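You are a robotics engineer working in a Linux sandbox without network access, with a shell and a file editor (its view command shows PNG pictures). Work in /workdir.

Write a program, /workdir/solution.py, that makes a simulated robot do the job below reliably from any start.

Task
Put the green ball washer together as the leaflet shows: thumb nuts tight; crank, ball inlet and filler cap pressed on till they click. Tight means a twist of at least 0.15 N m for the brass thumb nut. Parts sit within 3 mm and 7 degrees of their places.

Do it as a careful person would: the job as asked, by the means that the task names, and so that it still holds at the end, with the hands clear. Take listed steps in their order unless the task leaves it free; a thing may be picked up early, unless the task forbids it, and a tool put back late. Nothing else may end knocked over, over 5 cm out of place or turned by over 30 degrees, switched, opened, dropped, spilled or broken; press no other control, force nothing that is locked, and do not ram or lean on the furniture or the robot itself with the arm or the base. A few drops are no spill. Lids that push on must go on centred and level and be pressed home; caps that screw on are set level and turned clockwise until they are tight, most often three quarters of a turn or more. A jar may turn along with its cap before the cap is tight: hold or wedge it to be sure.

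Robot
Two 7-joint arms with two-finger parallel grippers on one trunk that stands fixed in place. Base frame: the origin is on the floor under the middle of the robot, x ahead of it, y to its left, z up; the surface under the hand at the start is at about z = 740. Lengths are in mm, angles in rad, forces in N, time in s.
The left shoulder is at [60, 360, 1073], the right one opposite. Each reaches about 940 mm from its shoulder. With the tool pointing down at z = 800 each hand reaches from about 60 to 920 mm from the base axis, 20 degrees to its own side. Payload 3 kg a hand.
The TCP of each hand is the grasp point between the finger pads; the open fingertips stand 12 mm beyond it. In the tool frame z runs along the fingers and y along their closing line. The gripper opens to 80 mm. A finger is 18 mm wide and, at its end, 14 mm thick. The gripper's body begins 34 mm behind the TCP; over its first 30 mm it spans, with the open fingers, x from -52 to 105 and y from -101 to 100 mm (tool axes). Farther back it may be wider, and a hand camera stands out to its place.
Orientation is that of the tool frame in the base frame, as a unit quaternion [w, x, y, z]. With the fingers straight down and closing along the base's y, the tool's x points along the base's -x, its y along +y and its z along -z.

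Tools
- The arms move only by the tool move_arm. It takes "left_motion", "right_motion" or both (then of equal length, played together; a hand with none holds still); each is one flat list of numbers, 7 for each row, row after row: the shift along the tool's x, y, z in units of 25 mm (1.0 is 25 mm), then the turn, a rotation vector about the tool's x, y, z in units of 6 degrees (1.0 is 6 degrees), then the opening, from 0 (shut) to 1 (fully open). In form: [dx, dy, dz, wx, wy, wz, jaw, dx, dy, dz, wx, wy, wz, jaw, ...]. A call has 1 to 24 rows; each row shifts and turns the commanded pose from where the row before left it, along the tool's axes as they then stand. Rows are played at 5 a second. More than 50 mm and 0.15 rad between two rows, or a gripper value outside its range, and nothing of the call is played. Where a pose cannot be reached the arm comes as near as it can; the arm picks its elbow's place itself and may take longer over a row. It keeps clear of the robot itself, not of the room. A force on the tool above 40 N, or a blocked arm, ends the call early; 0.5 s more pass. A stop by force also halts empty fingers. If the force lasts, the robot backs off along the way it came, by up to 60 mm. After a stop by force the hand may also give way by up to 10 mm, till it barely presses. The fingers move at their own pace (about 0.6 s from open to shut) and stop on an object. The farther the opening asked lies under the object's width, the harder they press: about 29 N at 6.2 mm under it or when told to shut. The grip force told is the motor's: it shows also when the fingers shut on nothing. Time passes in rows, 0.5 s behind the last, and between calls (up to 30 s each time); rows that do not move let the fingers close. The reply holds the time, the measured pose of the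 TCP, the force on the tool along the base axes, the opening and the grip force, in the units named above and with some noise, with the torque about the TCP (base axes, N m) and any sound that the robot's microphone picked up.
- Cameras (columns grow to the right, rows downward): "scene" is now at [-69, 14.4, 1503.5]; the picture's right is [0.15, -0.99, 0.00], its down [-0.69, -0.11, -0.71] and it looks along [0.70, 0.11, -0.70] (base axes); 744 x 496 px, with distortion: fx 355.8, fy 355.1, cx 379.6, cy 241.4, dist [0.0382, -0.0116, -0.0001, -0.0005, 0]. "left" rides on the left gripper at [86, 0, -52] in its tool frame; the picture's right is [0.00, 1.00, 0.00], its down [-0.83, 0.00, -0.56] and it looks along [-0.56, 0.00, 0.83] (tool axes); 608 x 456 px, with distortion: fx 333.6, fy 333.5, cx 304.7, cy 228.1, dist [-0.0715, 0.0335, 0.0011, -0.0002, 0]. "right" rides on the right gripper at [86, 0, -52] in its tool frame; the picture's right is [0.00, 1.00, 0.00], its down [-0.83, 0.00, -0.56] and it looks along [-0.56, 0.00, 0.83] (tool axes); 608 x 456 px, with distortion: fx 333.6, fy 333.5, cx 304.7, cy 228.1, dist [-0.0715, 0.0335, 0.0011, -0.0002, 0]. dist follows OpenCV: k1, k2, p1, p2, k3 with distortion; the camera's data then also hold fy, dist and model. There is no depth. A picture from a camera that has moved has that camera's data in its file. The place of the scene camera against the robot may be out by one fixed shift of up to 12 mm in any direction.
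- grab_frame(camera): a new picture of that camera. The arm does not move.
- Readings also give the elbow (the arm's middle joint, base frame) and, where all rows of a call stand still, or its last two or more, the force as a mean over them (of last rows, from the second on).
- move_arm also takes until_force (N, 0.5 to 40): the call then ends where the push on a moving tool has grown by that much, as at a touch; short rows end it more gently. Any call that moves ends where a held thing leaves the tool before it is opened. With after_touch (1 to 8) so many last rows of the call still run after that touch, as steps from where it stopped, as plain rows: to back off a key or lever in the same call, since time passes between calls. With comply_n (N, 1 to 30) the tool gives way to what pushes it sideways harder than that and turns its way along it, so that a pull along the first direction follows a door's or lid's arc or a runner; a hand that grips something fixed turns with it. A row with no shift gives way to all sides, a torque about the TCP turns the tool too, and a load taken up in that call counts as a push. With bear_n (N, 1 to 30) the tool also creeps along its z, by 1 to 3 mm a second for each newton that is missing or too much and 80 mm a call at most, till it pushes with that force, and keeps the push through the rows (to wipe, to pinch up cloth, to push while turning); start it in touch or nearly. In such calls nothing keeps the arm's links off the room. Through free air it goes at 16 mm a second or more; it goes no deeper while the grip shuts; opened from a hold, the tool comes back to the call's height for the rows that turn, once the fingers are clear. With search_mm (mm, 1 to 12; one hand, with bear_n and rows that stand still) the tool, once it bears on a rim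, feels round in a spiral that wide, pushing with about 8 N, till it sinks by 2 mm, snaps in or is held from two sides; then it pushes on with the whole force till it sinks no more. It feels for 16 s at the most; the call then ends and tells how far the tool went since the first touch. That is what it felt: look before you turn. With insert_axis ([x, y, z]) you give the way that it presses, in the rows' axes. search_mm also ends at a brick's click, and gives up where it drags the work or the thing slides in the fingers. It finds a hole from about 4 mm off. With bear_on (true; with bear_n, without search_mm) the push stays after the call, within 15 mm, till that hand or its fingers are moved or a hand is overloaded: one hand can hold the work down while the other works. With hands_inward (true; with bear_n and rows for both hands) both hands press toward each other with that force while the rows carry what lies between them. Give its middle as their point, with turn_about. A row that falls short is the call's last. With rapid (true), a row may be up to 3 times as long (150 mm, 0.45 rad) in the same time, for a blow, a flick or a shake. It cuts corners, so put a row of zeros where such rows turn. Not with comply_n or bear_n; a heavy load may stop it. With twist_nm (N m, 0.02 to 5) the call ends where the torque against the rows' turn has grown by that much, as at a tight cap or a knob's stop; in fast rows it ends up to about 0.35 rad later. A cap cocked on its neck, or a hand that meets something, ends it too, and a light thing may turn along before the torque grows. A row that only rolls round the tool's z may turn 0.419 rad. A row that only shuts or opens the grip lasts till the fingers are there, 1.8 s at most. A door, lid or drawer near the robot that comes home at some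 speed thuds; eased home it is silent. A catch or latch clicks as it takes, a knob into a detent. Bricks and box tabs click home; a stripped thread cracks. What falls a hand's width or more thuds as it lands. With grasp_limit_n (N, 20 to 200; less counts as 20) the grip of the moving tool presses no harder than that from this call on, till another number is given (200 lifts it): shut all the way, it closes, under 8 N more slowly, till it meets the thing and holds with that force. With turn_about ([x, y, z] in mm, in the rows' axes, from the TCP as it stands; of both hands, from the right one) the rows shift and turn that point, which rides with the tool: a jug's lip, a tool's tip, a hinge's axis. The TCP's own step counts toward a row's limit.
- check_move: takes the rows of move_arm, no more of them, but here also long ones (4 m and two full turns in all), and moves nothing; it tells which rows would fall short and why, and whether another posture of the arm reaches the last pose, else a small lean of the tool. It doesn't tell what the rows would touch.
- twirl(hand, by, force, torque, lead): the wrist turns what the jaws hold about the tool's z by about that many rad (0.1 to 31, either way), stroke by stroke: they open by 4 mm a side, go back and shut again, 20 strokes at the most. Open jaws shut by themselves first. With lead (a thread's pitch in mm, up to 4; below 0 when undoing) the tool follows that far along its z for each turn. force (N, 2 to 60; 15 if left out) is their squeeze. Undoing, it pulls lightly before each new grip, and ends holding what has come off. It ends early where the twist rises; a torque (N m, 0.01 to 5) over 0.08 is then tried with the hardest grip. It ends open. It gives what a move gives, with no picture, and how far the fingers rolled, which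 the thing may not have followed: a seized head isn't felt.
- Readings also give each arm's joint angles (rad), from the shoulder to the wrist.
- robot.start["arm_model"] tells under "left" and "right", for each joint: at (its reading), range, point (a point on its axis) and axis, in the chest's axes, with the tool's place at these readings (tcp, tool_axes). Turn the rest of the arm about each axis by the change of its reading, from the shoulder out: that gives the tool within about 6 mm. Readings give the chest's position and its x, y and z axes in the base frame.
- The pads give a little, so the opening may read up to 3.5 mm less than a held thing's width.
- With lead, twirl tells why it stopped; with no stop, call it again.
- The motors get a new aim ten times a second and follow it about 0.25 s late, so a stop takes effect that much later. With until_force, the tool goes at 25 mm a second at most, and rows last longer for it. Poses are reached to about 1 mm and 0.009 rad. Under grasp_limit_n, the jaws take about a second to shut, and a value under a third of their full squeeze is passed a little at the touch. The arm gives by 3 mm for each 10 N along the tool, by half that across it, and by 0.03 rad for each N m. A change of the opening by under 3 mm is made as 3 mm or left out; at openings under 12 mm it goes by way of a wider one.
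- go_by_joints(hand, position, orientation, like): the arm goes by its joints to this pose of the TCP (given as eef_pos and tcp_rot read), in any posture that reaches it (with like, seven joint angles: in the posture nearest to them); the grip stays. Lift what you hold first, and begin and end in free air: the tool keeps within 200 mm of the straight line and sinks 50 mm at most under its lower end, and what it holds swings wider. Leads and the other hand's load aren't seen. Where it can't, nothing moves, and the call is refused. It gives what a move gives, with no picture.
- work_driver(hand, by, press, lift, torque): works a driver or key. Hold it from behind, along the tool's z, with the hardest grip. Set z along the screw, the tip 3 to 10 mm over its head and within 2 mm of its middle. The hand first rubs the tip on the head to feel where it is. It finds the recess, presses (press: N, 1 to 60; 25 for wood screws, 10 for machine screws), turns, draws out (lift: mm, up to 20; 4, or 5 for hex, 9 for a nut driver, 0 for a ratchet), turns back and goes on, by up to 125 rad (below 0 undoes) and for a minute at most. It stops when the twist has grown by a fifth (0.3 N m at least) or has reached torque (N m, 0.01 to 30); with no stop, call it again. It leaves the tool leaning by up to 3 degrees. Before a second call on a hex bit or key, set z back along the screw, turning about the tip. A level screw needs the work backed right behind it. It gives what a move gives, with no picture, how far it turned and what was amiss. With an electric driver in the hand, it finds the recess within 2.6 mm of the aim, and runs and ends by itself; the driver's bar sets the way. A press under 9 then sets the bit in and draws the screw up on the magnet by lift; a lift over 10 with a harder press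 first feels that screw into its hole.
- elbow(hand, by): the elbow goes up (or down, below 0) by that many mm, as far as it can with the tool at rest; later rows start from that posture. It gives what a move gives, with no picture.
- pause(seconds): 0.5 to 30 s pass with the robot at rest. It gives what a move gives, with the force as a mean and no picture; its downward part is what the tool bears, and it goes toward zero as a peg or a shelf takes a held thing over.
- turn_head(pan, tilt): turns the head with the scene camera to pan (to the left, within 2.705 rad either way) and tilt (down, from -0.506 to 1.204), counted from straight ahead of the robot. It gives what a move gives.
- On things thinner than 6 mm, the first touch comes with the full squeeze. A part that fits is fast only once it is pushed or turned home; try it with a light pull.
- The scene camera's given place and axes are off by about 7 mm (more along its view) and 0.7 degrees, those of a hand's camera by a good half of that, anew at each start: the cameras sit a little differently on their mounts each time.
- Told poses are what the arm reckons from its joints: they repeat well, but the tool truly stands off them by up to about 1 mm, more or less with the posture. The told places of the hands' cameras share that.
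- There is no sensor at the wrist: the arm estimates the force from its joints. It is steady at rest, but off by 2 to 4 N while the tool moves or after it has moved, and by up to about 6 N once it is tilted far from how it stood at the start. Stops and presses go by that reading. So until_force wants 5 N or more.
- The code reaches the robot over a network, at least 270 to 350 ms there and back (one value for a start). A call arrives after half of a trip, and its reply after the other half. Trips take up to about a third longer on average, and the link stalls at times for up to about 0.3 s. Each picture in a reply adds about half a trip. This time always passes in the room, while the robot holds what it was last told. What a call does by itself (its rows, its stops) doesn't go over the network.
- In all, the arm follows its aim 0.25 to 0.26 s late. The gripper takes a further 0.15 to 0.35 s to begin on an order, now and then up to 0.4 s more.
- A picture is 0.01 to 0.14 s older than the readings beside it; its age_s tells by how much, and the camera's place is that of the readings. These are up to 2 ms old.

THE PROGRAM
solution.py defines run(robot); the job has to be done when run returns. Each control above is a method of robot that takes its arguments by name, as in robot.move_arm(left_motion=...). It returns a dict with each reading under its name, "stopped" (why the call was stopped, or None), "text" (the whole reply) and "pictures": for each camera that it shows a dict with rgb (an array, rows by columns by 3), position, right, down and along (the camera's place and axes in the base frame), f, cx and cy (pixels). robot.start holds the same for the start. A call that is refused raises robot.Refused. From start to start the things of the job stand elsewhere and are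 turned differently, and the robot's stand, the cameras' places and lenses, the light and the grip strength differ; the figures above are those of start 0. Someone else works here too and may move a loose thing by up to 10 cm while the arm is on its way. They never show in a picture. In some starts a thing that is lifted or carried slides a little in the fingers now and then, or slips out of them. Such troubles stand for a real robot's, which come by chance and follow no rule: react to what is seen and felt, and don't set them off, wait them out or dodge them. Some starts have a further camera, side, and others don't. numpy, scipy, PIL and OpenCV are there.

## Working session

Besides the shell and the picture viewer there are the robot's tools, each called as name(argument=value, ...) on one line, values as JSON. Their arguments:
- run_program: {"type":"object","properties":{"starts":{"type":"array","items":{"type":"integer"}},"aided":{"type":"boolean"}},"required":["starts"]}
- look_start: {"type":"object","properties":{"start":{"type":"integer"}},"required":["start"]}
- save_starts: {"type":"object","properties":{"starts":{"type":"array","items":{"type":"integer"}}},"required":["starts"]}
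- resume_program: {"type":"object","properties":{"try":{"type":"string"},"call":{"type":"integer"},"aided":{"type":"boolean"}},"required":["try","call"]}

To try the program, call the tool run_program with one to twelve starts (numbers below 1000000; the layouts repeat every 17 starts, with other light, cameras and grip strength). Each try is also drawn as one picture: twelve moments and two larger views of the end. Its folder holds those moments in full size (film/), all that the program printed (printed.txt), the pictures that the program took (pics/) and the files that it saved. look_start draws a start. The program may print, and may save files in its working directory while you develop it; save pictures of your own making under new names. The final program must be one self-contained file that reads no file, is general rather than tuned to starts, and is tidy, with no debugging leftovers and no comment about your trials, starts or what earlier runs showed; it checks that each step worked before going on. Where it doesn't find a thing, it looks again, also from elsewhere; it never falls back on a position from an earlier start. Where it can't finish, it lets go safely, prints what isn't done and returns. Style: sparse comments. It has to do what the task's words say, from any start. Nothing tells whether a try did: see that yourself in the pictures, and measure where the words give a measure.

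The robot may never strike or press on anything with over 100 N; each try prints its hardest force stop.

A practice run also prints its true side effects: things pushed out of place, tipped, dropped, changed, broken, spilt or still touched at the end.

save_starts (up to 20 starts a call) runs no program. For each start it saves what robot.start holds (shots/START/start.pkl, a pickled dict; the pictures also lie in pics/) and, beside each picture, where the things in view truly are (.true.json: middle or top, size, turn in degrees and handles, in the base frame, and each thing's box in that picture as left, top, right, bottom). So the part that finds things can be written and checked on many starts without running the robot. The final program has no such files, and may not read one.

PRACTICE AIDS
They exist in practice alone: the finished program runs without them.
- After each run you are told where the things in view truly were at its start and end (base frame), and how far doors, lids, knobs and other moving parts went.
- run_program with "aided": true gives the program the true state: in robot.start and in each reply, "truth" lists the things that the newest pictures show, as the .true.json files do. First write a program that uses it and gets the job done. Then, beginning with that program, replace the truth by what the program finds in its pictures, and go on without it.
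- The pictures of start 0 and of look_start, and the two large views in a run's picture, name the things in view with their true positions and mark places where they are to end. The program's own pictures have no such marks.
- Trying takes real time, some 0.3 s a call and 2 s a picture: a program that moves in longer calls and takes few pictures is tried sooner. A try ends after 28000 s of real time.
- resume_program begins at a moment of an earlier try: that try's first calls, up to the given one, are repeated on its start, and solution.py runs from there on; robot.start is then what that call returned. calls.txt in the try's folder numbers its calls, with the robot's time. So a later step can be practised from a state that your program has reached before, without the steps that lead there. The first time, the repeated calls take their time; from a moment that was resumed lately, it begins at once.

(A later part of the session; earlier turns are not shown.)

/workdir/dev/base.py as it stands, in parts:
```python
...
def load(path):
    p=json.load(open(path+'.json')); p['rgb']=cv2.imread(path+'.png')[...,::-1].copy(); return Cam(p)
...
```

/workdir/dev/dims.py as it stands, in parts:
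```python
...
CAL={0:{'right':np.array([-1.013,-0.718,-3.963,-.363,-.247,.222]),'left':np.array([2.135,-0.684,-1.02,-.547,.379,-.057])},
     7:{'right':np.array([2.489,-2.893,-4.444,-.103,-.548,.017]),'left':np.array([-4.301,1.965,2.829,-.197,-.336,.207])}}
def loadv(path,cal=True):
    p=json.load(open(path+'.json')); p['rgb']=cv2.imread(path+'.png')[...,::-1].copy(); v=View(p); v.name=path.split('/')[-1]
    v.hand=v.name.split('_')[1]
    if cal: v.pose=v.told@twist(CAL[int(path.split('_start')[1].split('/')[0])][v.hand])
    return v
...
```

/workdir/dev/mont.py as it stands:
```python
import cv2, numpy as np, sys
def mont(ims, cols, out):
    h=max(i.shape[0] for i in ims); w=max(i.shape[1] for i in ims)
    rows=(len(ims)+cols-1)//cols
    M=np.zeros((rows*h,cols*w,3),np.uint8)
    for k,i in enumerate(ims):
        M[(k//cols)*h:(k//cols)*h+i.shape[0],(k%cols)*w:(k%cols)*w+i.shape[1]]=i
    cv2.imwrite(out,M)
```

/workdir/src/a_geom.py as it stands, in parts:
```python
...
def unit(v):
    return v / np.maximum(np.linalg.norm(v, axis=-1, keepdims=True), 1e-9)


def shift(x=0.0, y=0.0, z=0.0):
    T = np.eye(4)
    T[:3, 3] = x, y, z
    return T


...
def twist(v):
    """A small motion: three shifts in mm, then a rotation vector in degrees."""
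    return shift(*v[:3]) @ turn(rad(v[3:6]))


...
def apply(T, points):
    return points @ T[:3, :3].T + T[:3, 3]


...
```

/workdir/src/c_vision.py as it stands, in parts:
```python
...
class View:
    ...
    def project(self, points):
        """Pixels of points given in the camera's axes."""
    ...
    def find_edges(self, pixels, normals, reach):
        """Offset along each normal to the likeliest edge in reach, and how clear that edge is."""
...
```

View /workdir/v/a.png

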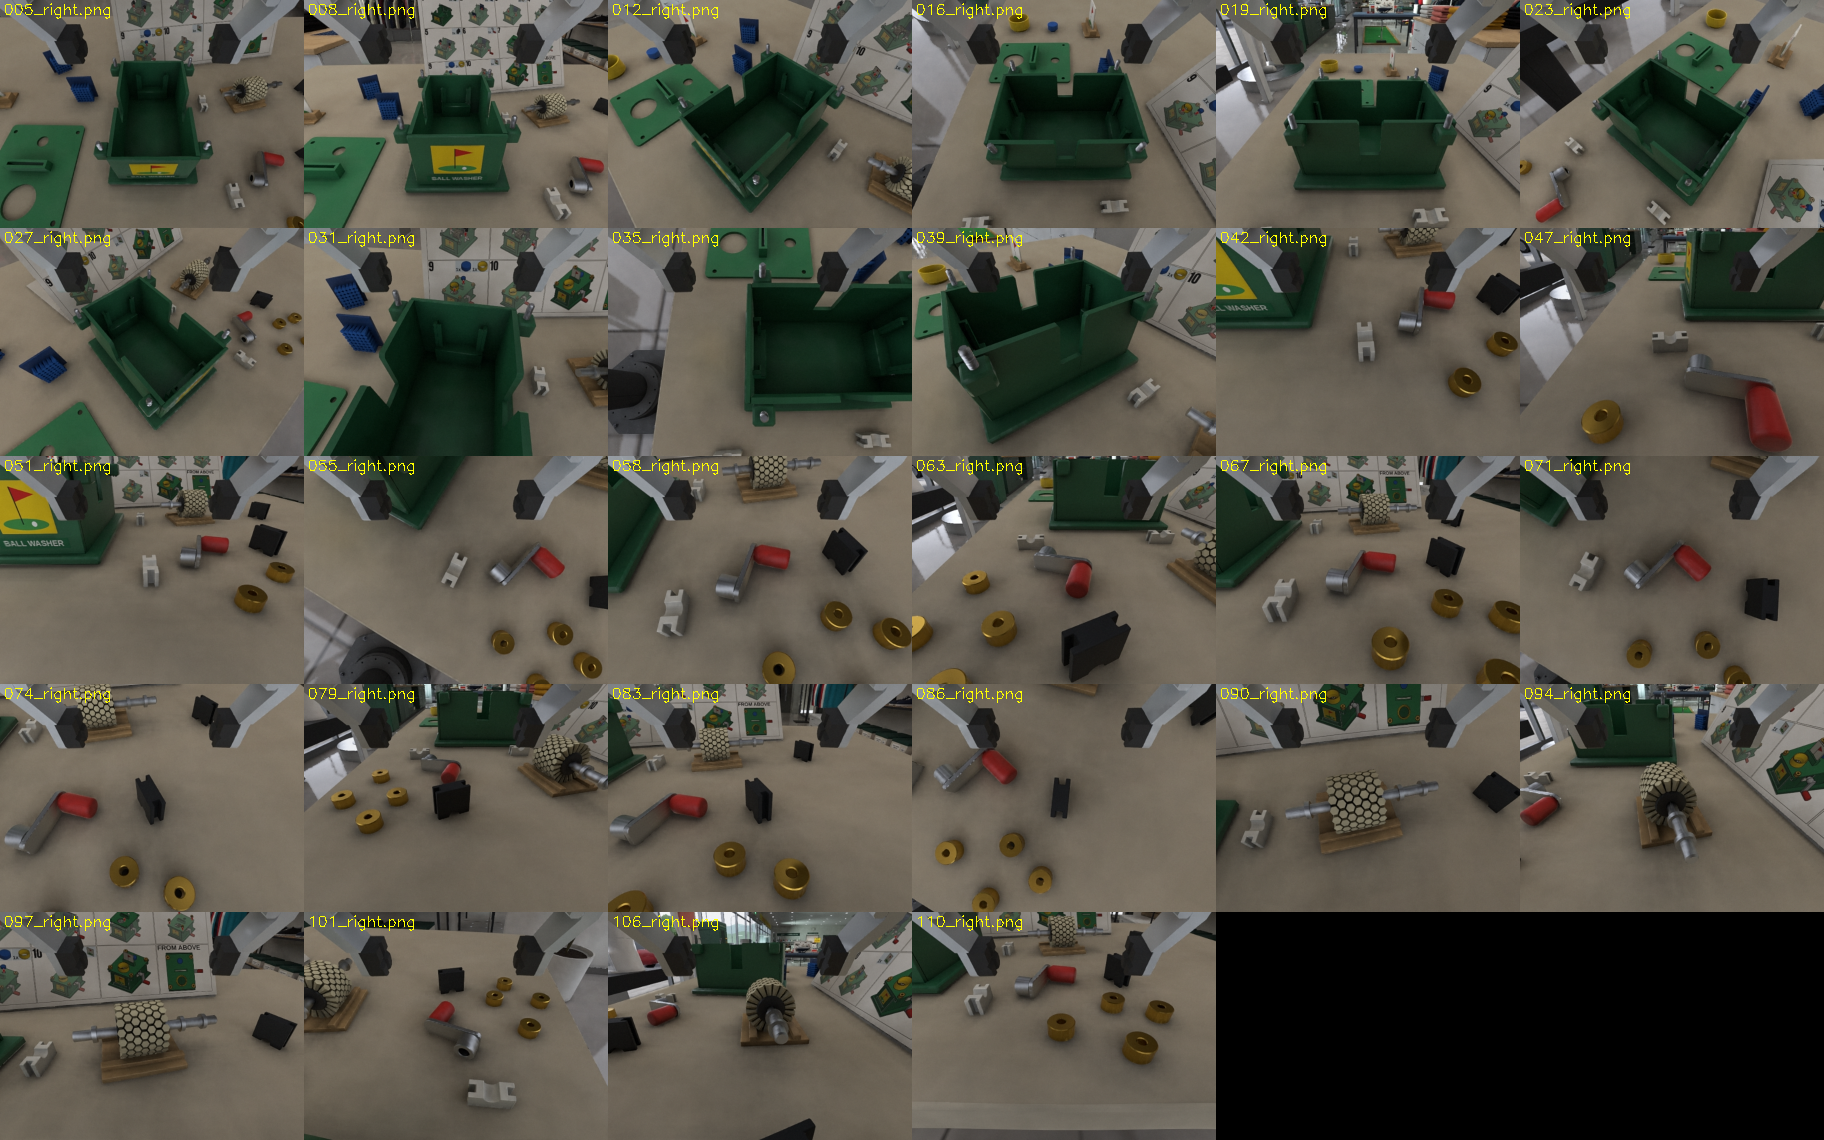

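View /workdir/v/b.png

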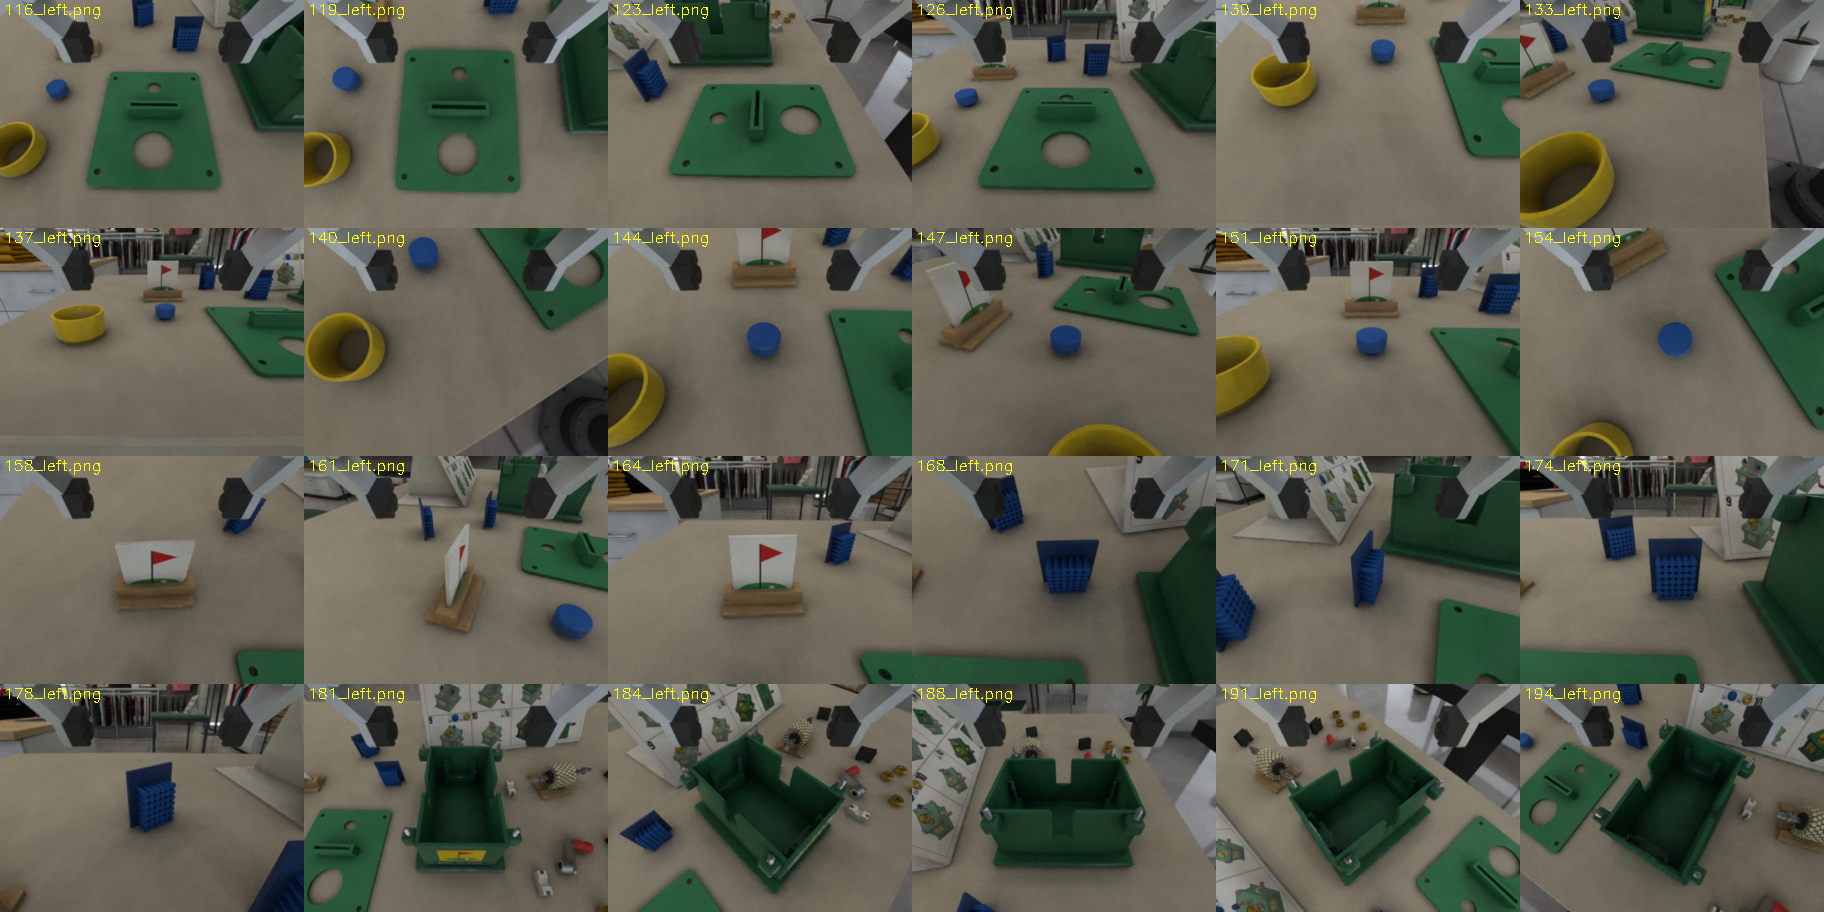

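```bash
cd /workdir; export OMP_NUM_THREADS=1; python3 - <<'E'
import glob,cv2,sys
sys.path.insert(0,'dev')
from mont import mont
fs=sorted(glob.glob('runs/00[345]_start0/pics/*_[rl]*.png'))
fs=[f for f in fs if '/000_' not in f]
ims=[]
for f in fs:
    i=cv2.resize(cv2.imread(f),(304,228),interpolation=cv2.INTER_AREA)[::-1,::-1].copy(); cv2.putText(i,f[5:8]+f.split('/')[-1],(3,14),0,.5,(0,255,255),1); ims.append(i)
mont(ims,6,'v/a.png')
E
python3 -c "
import pickle;d=pickle.load(open('/workdir/shots/0/start.pkl','rb'));print({k:v for k,v in d.items() if k not in('pictures',)})"
```

```text
{'stopped': None, 'text': 't: 0.0\nleft_eef_pos: [553.6, 343.2, 1109.6]\nleft_tcp_rot: [0.0, 0.0, 1.0, 0.0]\nleft_wrist_force: [0.0, 0.0, 0.0]\nleft_moment: [0.0, 0.0, 0.0]\nleft_opening: 80.1\nleft_finger_force: 0.0\nleft_joint angles: [0.079, -0.188, -0.042, 2.182, -0.009, 1.148, 0.04]\nleft_elbow: [82.0, 362.1, 1399.0]\nright_eef_pos: [628.4, -160.8, 1032.2]\nright_tcp_rot: [0.0, 0.0, 1.0, 0.0]\nright_wrist_force: [0.0, 0.0, 0.0]\nright_moment: [0.0, 0.0, 0.0]\nright_opening: 80.1\nright_finger_force: 0.1\nright_joint angles: [0.246, 0.199, 0.096, 1.915, -0.021, 1.03, 0.353]\nright_elbow: [197.1, -318.0, 1367.0]\nchest position: [0.2, -0.1, 1073.0]\nchest axes: [[1.0, 0.0, 0.0], [0.0, 1.0, 0.0], [0.0, 0.0, 1.0]]\nhead pan, tilt: [0.15, 0.778]', 't': 0.0, 'left_eef_pos': [553.6, 343.2, 1109.6], 'left_tcp_rot': [0.0, 0.0, 1.0, 0.0], 'left_wrist_force': [0.0, 0.0, 0.0], 'left_moment': [0.0, 0.0, 0.0], 'left_opening': 80.1, 'left_finger_force': 0.0, 'left_joint angles': [0.079, -0.188, -0.042, 2.182, -0.009, 1.148, 0.04], 'left_elbow': [82.0, 362.1, 1399.0], 'right_eef_pos': [628.4, -160.8, 1032.2], 'right_tcp_rot': [0.0, 0.0, 1.0, 0.0], 'right_wrist_force': [0.0, 0.0, 0.0], 'right_moment':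 [0.0, 0.0, 0.0], 'right_opening': 80.1, 'right_finger_force': 0.1, 'right_joint angles': [0.246, 0.199, 0.096, 1.915, -0.021, 1.03, 0.353], 'right_elbow': [197.1, -318.0, 1367.0], 'chest position': [0.2, -0.1, 1073.0], 'chest axes': [[1.0, 0.0, 0.0], [0.0, 1.0, 0.0], [0.0, 0.0, 1.0]], 'head pan, tilt': [0.15, 0.778], 'arm_model': {'left': {'at': [0.07837, -0.18815, -0.04171, 2.18184, -0.0089, 1.14825, 0.04032], 'range': [[-2.86234, 2.86234], [-1.72788, 1.72788], [-2.86234, 2.86234], [0.10472, 3.03687], [-2.86234, 2.86234], [-0.57596, 3.12414], [-3.64774, 2.07694]], 'point': [[60.0, 360.0, 0.0], [60.0, 360.0, 0.0], [1.1, 364.6, 310.4], [82.1, 361.7, 325.8], [465.8, 346.7, 243.4], [465.8, 346.7, 243.4], [553.7, 343.2, 136.4]], 'axis': [[0.0, 0.0, -1.0], [0.0783, 0.9969, 0.0], [0.1865, -0.0146, -0.9823], [0.0374, 0.9993, -0.0078], [-0.9111, 0.0373, 0.4105], [0.0411, 0.9992, 0.0004], [0.0005, -0.0004, 1.0]], 'slides': [False, False, False, False, False, False, False], 'tcp': [553.6, 343.2, 36.4], 'tool_axes': [[-1.0, 0.0007, 0.0005], [0.0007, 1.0, 0.0004], [-0.0005, 0.0004, -1.0]]}, 'right': {'at': [0.24609, 0.19844, 0.09634, 1.91498, -0.02164, 1.02974, 0.35186], 'range': [[-2.86234, 2.86234], [-1.72788, 1.72788], [-2.86234, 2.86234], [0.10472, 3.03687], [-2.86234, 2.86234], [-0.57596, 3.12414], [-3.64774, 2.07694]], 'point': [[60.0, -360.0, 0.0], [60.0, -360.0, 0.0], [120.4, -344.8, 309.8], [196.6, -317.5, 293.6], [546.0, -191.1, 166.3], [546.0, -191.1, 166.3], [628.5, -160.8, 59.2]], 'axis': [[0.0, 0.0, 1.0], [-0.2437, 0.9699, 0.0], [0.1913, 0.0481, 0.9804], [-0.3339, 0.9424, 0.019], [0.8043, 0.2954, -0.5156], [-0.3445, 0.9388, 0.0004], [-0.0008, 0.0001, -1.0]], 'slides': [False, False, False, False, False, False, False], 'tcp': [628.4, -160.8, -40.8], 'tool_axes': [[-1.0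, 0.0002, 0.0008], [0.0002, 1.0, 0.0001], [-0.0008, 0.0001, -1.0]]}}}
```

View /workdir/v/a.png

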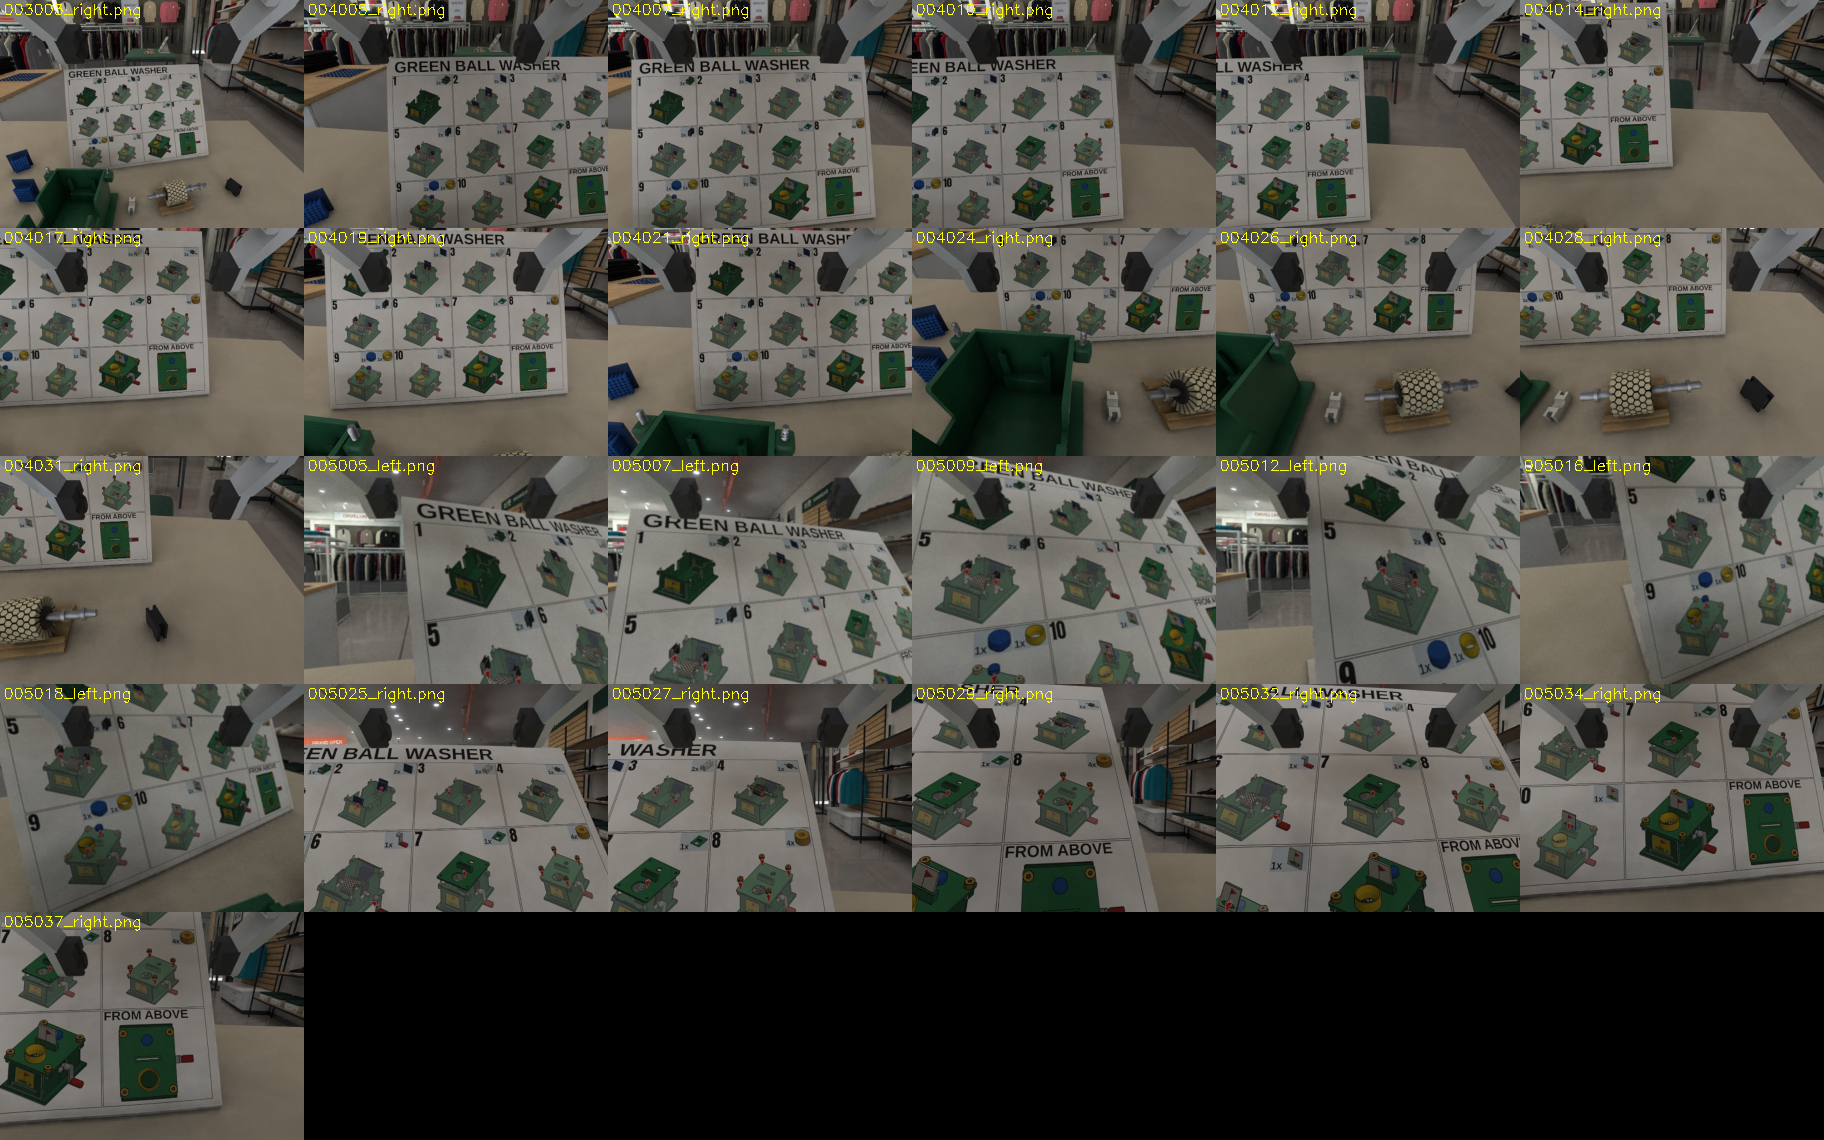

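```bash
cd /workdir; export OMP_NUM_THREADS=1; ls runs/008_start0/pics | tr '\n' ' '; python3 - <<'E'
import glob,cv2,sys,numpy as np
sys.path.insert(0,'dev')
from mont import mont
fs=['runs/007_start0/pics/086_right.png']+sorted(glob.glob('runs/008_start0/pics/*_right.png'))[1:]
ims=[]
for f in fs:
    i=cv2.imread(f)[::-1,::-1][:150,60:560]
    i=(255*np.clip(i/170.,0,1)**.6).astype(np.uint8)
    i=cv2.resize(i,None,fx=3,fy=2.2,interpolation=cv2.INTER_CUBIC); ims.append(i)
mont(ims,1,'v/a.png')
E
```

```text
000_left.json 000_left.png 000_right.json 000_right.png 000_scene.json 000_scene.png 006_left.json 006_left.png 008_left.json 008_left.png 012_left.json 012_left.png 015_left.json 015_left.png 018_left.json 018_left.png 019_right.json 019_right.png 022_right.json 022_right.png 026_right.json 026_right.png 028_left.json 028_left.png 032_left.json 032_left.png 
```

View /workdir/v/a.png

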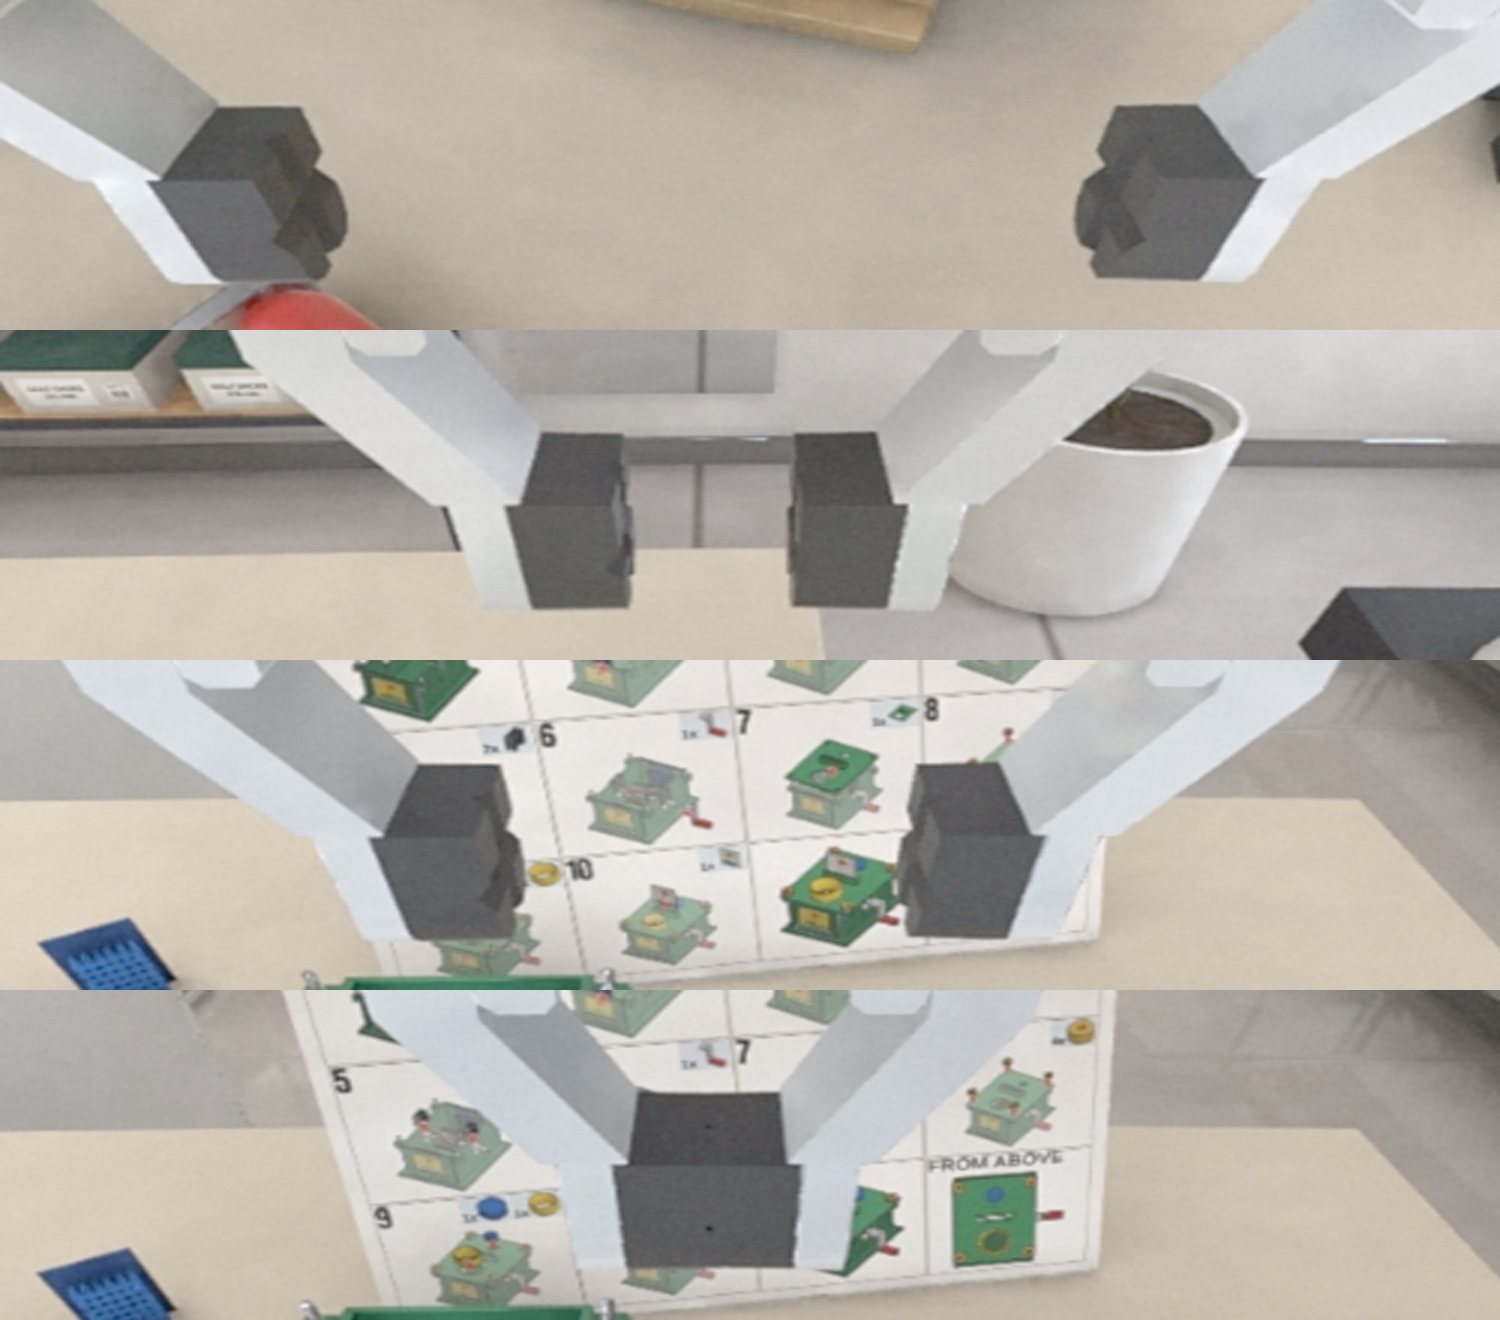

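```bash
cd /workdir; export OMP_NUM_THREADS=1 OPENBLAS_NUM_THREADS=1; cp -r src dev/src_old; grep -n "" runs/008_start0/printed.txt | cut -c1-150 | head -20; cat > dev/t.py <<'E'
exec(open('/workdir/dev/dims.py').read())
MOUNT=np.eye(4); MOUNT[:3,:3]=np.array([[0,1,0],[-.827,0,-.562],[-.562,0,.827]]).T; u,_,vt=np.linalg.svd(MOUNT[:3,:3]); MOUNT[:3,:3]=u@vt; MOUNT[:3,3]=86.3,0,-51.6
def lines(w,z0,z1,t,o,dx=0):
    P=[];D=[]
    for a in (1,-1):
        h=o/2
        for p,q in [((w,h+3,z0),(w,h+t-1.5,z0)),((-w,h+3,z0),(-w,h+t-1.5,z0)),((w,h+2.5,z1),(w,h+t-1.5,z1)),((w,h+t,z0+2),(w,h+t,z1-2)),((-w+2,h+t,z0),(w-2,h+t,z0))]:
            p=np.array(p)*(1,a,1)+(dx,0,0); q=np.array(q)*(1,a,1)+(dx,0,0)
            for f in np.linspace(0,1,6): P.append(p+(q-p)*f); D.append(unit(q-p))
    return np.array(P),np.array(D)
from scipy.optimize import least_squares
def fit(obs,cal,free_cal=False):
    x=np.array([8.75,-5.4,12.2,9,0,0,0.])
    for reach in (10,6,3,2):
        M=[]
        def T(x): return inv(shift(x[4],x[5],0)@MOUNT@twist(cal))
        for v,o in obs:
            P,D=lines(*x[:4],o); uv=v.project(apply(T(x),P)); n=unit(v.project(apply(T(x),P+.2*D))-uv)[:,::-1]*(1,-1)
            off,w=v.find_edges(uv,n,reach); M.append((uv+off[:,None]*n,n,w))
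        f=lambda x:np.r_[np.concatenate([((v.project(apply(T(x),lines(*x[:4],o)[0]))-m[0])*m[1]).sum(1)*m[2] for (v,o),m in zip(obs,M)]),x[4]*.3,x[6],(x[2]-12.2)*1e-3]
        r=least_squares(f,x,loss='cauchy',f_scale=.5); x=r.x
    print(x,np.median(np.abs(r.fun)))
    P,D=lines(*x[:4],obs[0][1]); return x,obs[0][0].project(apply(T(x),P))
ims=[]
for run,st,hand,ns in (('007_start0',0,'right',[(86,80.1)]),('007_start0',0,'left',[(154,80.1)]),('006_start7',7,'right',None),('006_start7',7,'left',None)):
    fs=sorted(glob.glob(f'/workdir/runs/{run}/pics/*_{hand}.png'))[1:12]
    obs=[(loadv(f[:-4]),80.1) for f in fs]
    x,uv=fit(obs,CAL[st][hand])
    i=obs[0][0].rgb[...,::-1]; i=cv2.resize((255*np.clip(i/170.,0,1)**.6).astype(np.uint8),None,fx=3,fy=3,interpolation=cv2.INTER_CUBIC)
    for p in uv: cv2.circle(i,tuple(np.round(p*3+1).astype(int)),1,(0,0,255),-1)
    ims.append(i[900:1300,200:1650])
mont(ims,1,'/workdir/v/a.png')
E
python3 dev/t.py
```

```text
1:left t 0.9 to [ 560.  330. 1100.] err [-0.2  0.4 -0.3] [0.002 0.    0.   ] F [-2.8, -2.5, 1.2] open 80.1 None [] [0.089, -0.161, -0.028, 2.178, -0.0
2:right t 2.4 to [ 560.  -60. 1080.] err [ 0.5 -0.3 -0.1] [-0.002 -0.002 -0.002] F [0.4, -1.1, -0.4] open 80.1 None [] [0.361, 0.101, 0.187, 1.92, -0.
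3:left t 5.7 to [ 560.  250. 1120.] err [ 0.   0.1 -0.1] [ 0.004 -0.001 -0.003] F [-2.0, 0.1, -0.9] open 80.1 None [] [0.251, -0.141, -0.031, 2.105, -
4:left t 8.0 to [ 520.  150. 1130.] err [0.3 0.  0.2] [ 0.003 -0.001 -0.001] F [-0.7, -0.1, 1.4] open 80.1 None [] [0.37, -0.227, -0.202, 2.334, 1.065
5:right t 10.7 to [ 560.  -60. 1080.] err [-0.2 -0.2  0. ] [-0.001  0.002  0.004] F [-1.0, 0.0, -1.4] open 80.1 None [] [0.326, 0.101, 0.222, 1.92, -0
6:left t 12.5 to [ 560.  200. 1130.] err [-0.2 -0.3  0.4] [ 0.003 -0.001 -0.001] F [-2.4, -2.5, 1.0] open 80.1 None [] [0.314, -0.117, -0.281, 2.206, 
7:right t 14.6 to [ 560.  -60. 1080.] err [-0.1 -0.1  0.2] [-0.001  0.001  0.003] F [-0.6, -0.8, -0.6] open 80.1 None [] [0.295, 0.103, 0.255, 1.918, 
8:right t 22.4 to [ 560.  -60. 1080.] err [-0.2 -0.4  0.1] [ 0.001 -0.001 -0.008] F [-0.8, -1.7, 1.4] open 80.1 None [] [1.827, 0.775, -1.609, 1.869, 
9:right t 24.6 to [ 560.  -60. 1080.] err [-0.3 -0.2  0.1] [ 0.001 -0.001 -0.003] F [-0.5, -1.4, 1.8] open 16.5 None [] [1.827, 0.775, -1.609, 1.869, 
10:right t 30.9 to [ 560.  -60. 1080.] err [ 0.1  0.  -0.1] [-0.002  0.     0.002] F [0.4, -1.4, -0.9] open 40.6 None [] [1.801, 0.447, -1.424, 1.899,
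11:right t 33.1 to [ 560.  -60. 1080.] err [ 0.1 -0.1  0. ] [-0.002  0.    -0.002] F [0.1, -1.5, -1.0] open 0.0 None [] [1.801, 0.449, -1.424, 1.899, 
12:left t 37.1 to [ 540.  130. 1060.] err [-0.7  0.   0.8] [ 0.003 -0.005 -0.002] F [-1.9, -2.5, 0.3] open 80.1 None [] [0.363, 0.019, -0.253, 2.337, 
13:right t 39.4 to [ 560.  -60. 1080.] err [ 0.2 -0.3  0. ] [-0.002  0.    -0.002] F [-0.1, -0.6, -0.3] open 80.1 None [] [1.801, 0.449, -1.424, 1.899
[ 9.65 -5.18  8.84  8.76 -0.   -0.34  0.  ] 0.06363343380406455
[ 9.59 -5.3   8.66  8.64 -0.    0.21  0.  ] 0.11755017639545712
[ 9.63 -4.52  9.45  8.92  0.   -0.34  0.  ] 0.14868575130505113
[ 9.61 -4.88  9.07  8.84 -0.   -0.09  0.  ] 0.20693977420755963
```

View /workdir/v/a.png

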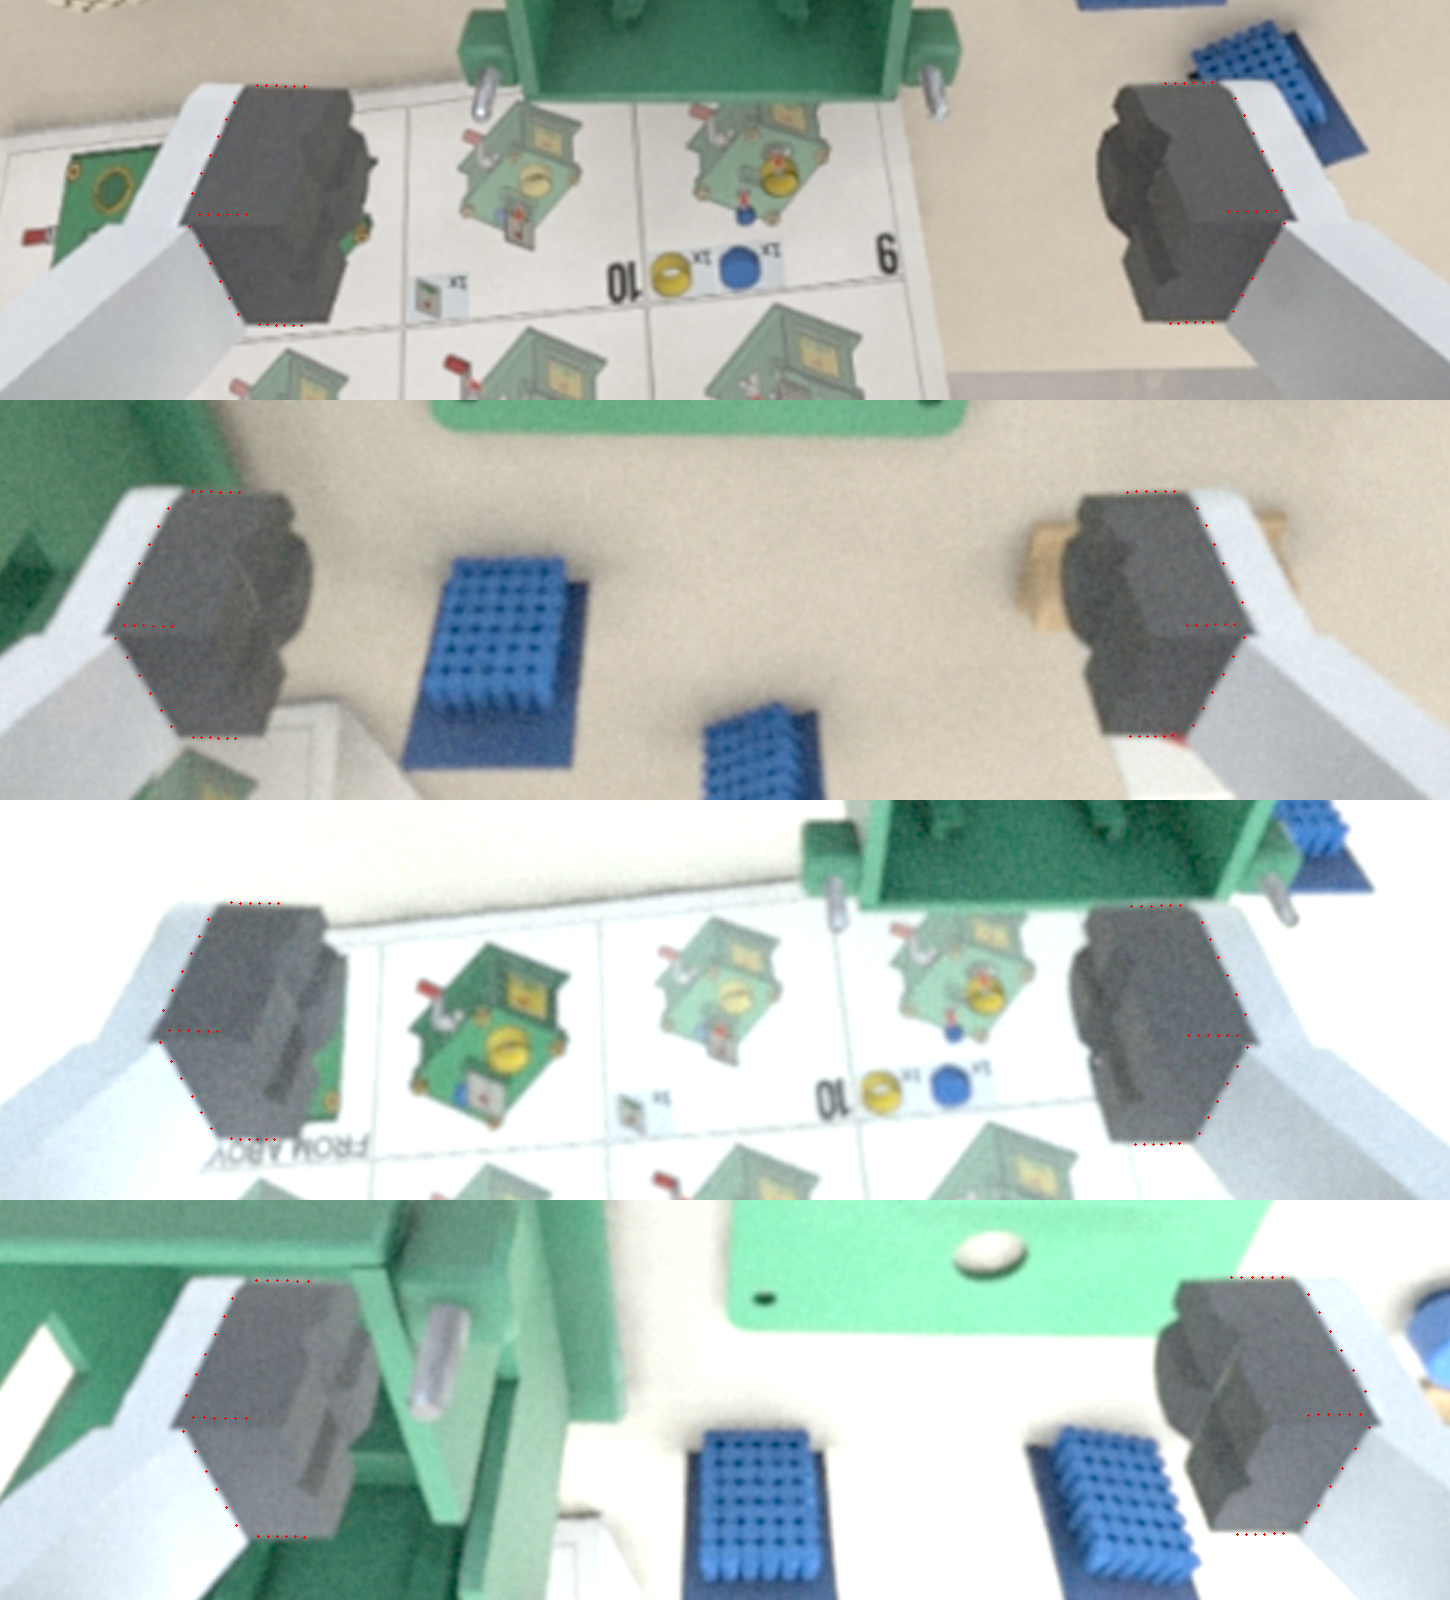

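```bash
cd /workdir; export OMP_NUM_THREADS=1 OPENBLAS_NUM_THREADS=1; python3 - <<'E'
s=open('dev/t.py').read()
s=s.replace("def lines(w,z0,z1,t,o,dx=0):","def lines(w,z0,w1,t,o,t1,dx=0):\n    z1=12")
s=s.replace("((w,h+2.5,z1),(w,h+t-1.5,z1)),((w,h+t,z0+2),(w,h+t,z1-2))","((w1,h+2.5,z1),(w1,h+t1-1.5,z1)),((w,h+t,z0),(w1,h+t1,z1))")
s=s.replace("np.linspace(0,1,6)","np.linspace(0.1,.9,6)")
s=s.replace("x=np.array([8.75,-5.4,12.2,9,0,0,0.])","x=np.array([10,-5,7.5,9,0,0,9.])")
s=s.replace("lines(*x[:4],o)","lines(*x[:4],o,x[6])").replace("lines(*x[:4],obs[0][1])","lines(*x[:4],obs[0][1],x[6])").replace("x[4]*.3,x[6],(x[2]-12.2)*1e-3]","x[4]*30]").replace("(10,6,3,2)","(8,5,3,2,2)")
open('dev/t.py','w').write(s)
E
python3 dev/t.py
```

```text
[ 9.69 -5.16  5.65  8.76  0.   -0.36 11.19] 0.05563571216999516
[10.3  -1.99 11.35 12.06  6.06  0.36 11.24] 0.10032338538149153
[ 9.69 -4.5   6.31  8.94 -0.   -0.31 10.88] 0.10728883190254133
[ 9.65 -4.85  5.97  8.87 -0.   -0.15 11.19] 0.14907671726354135
```

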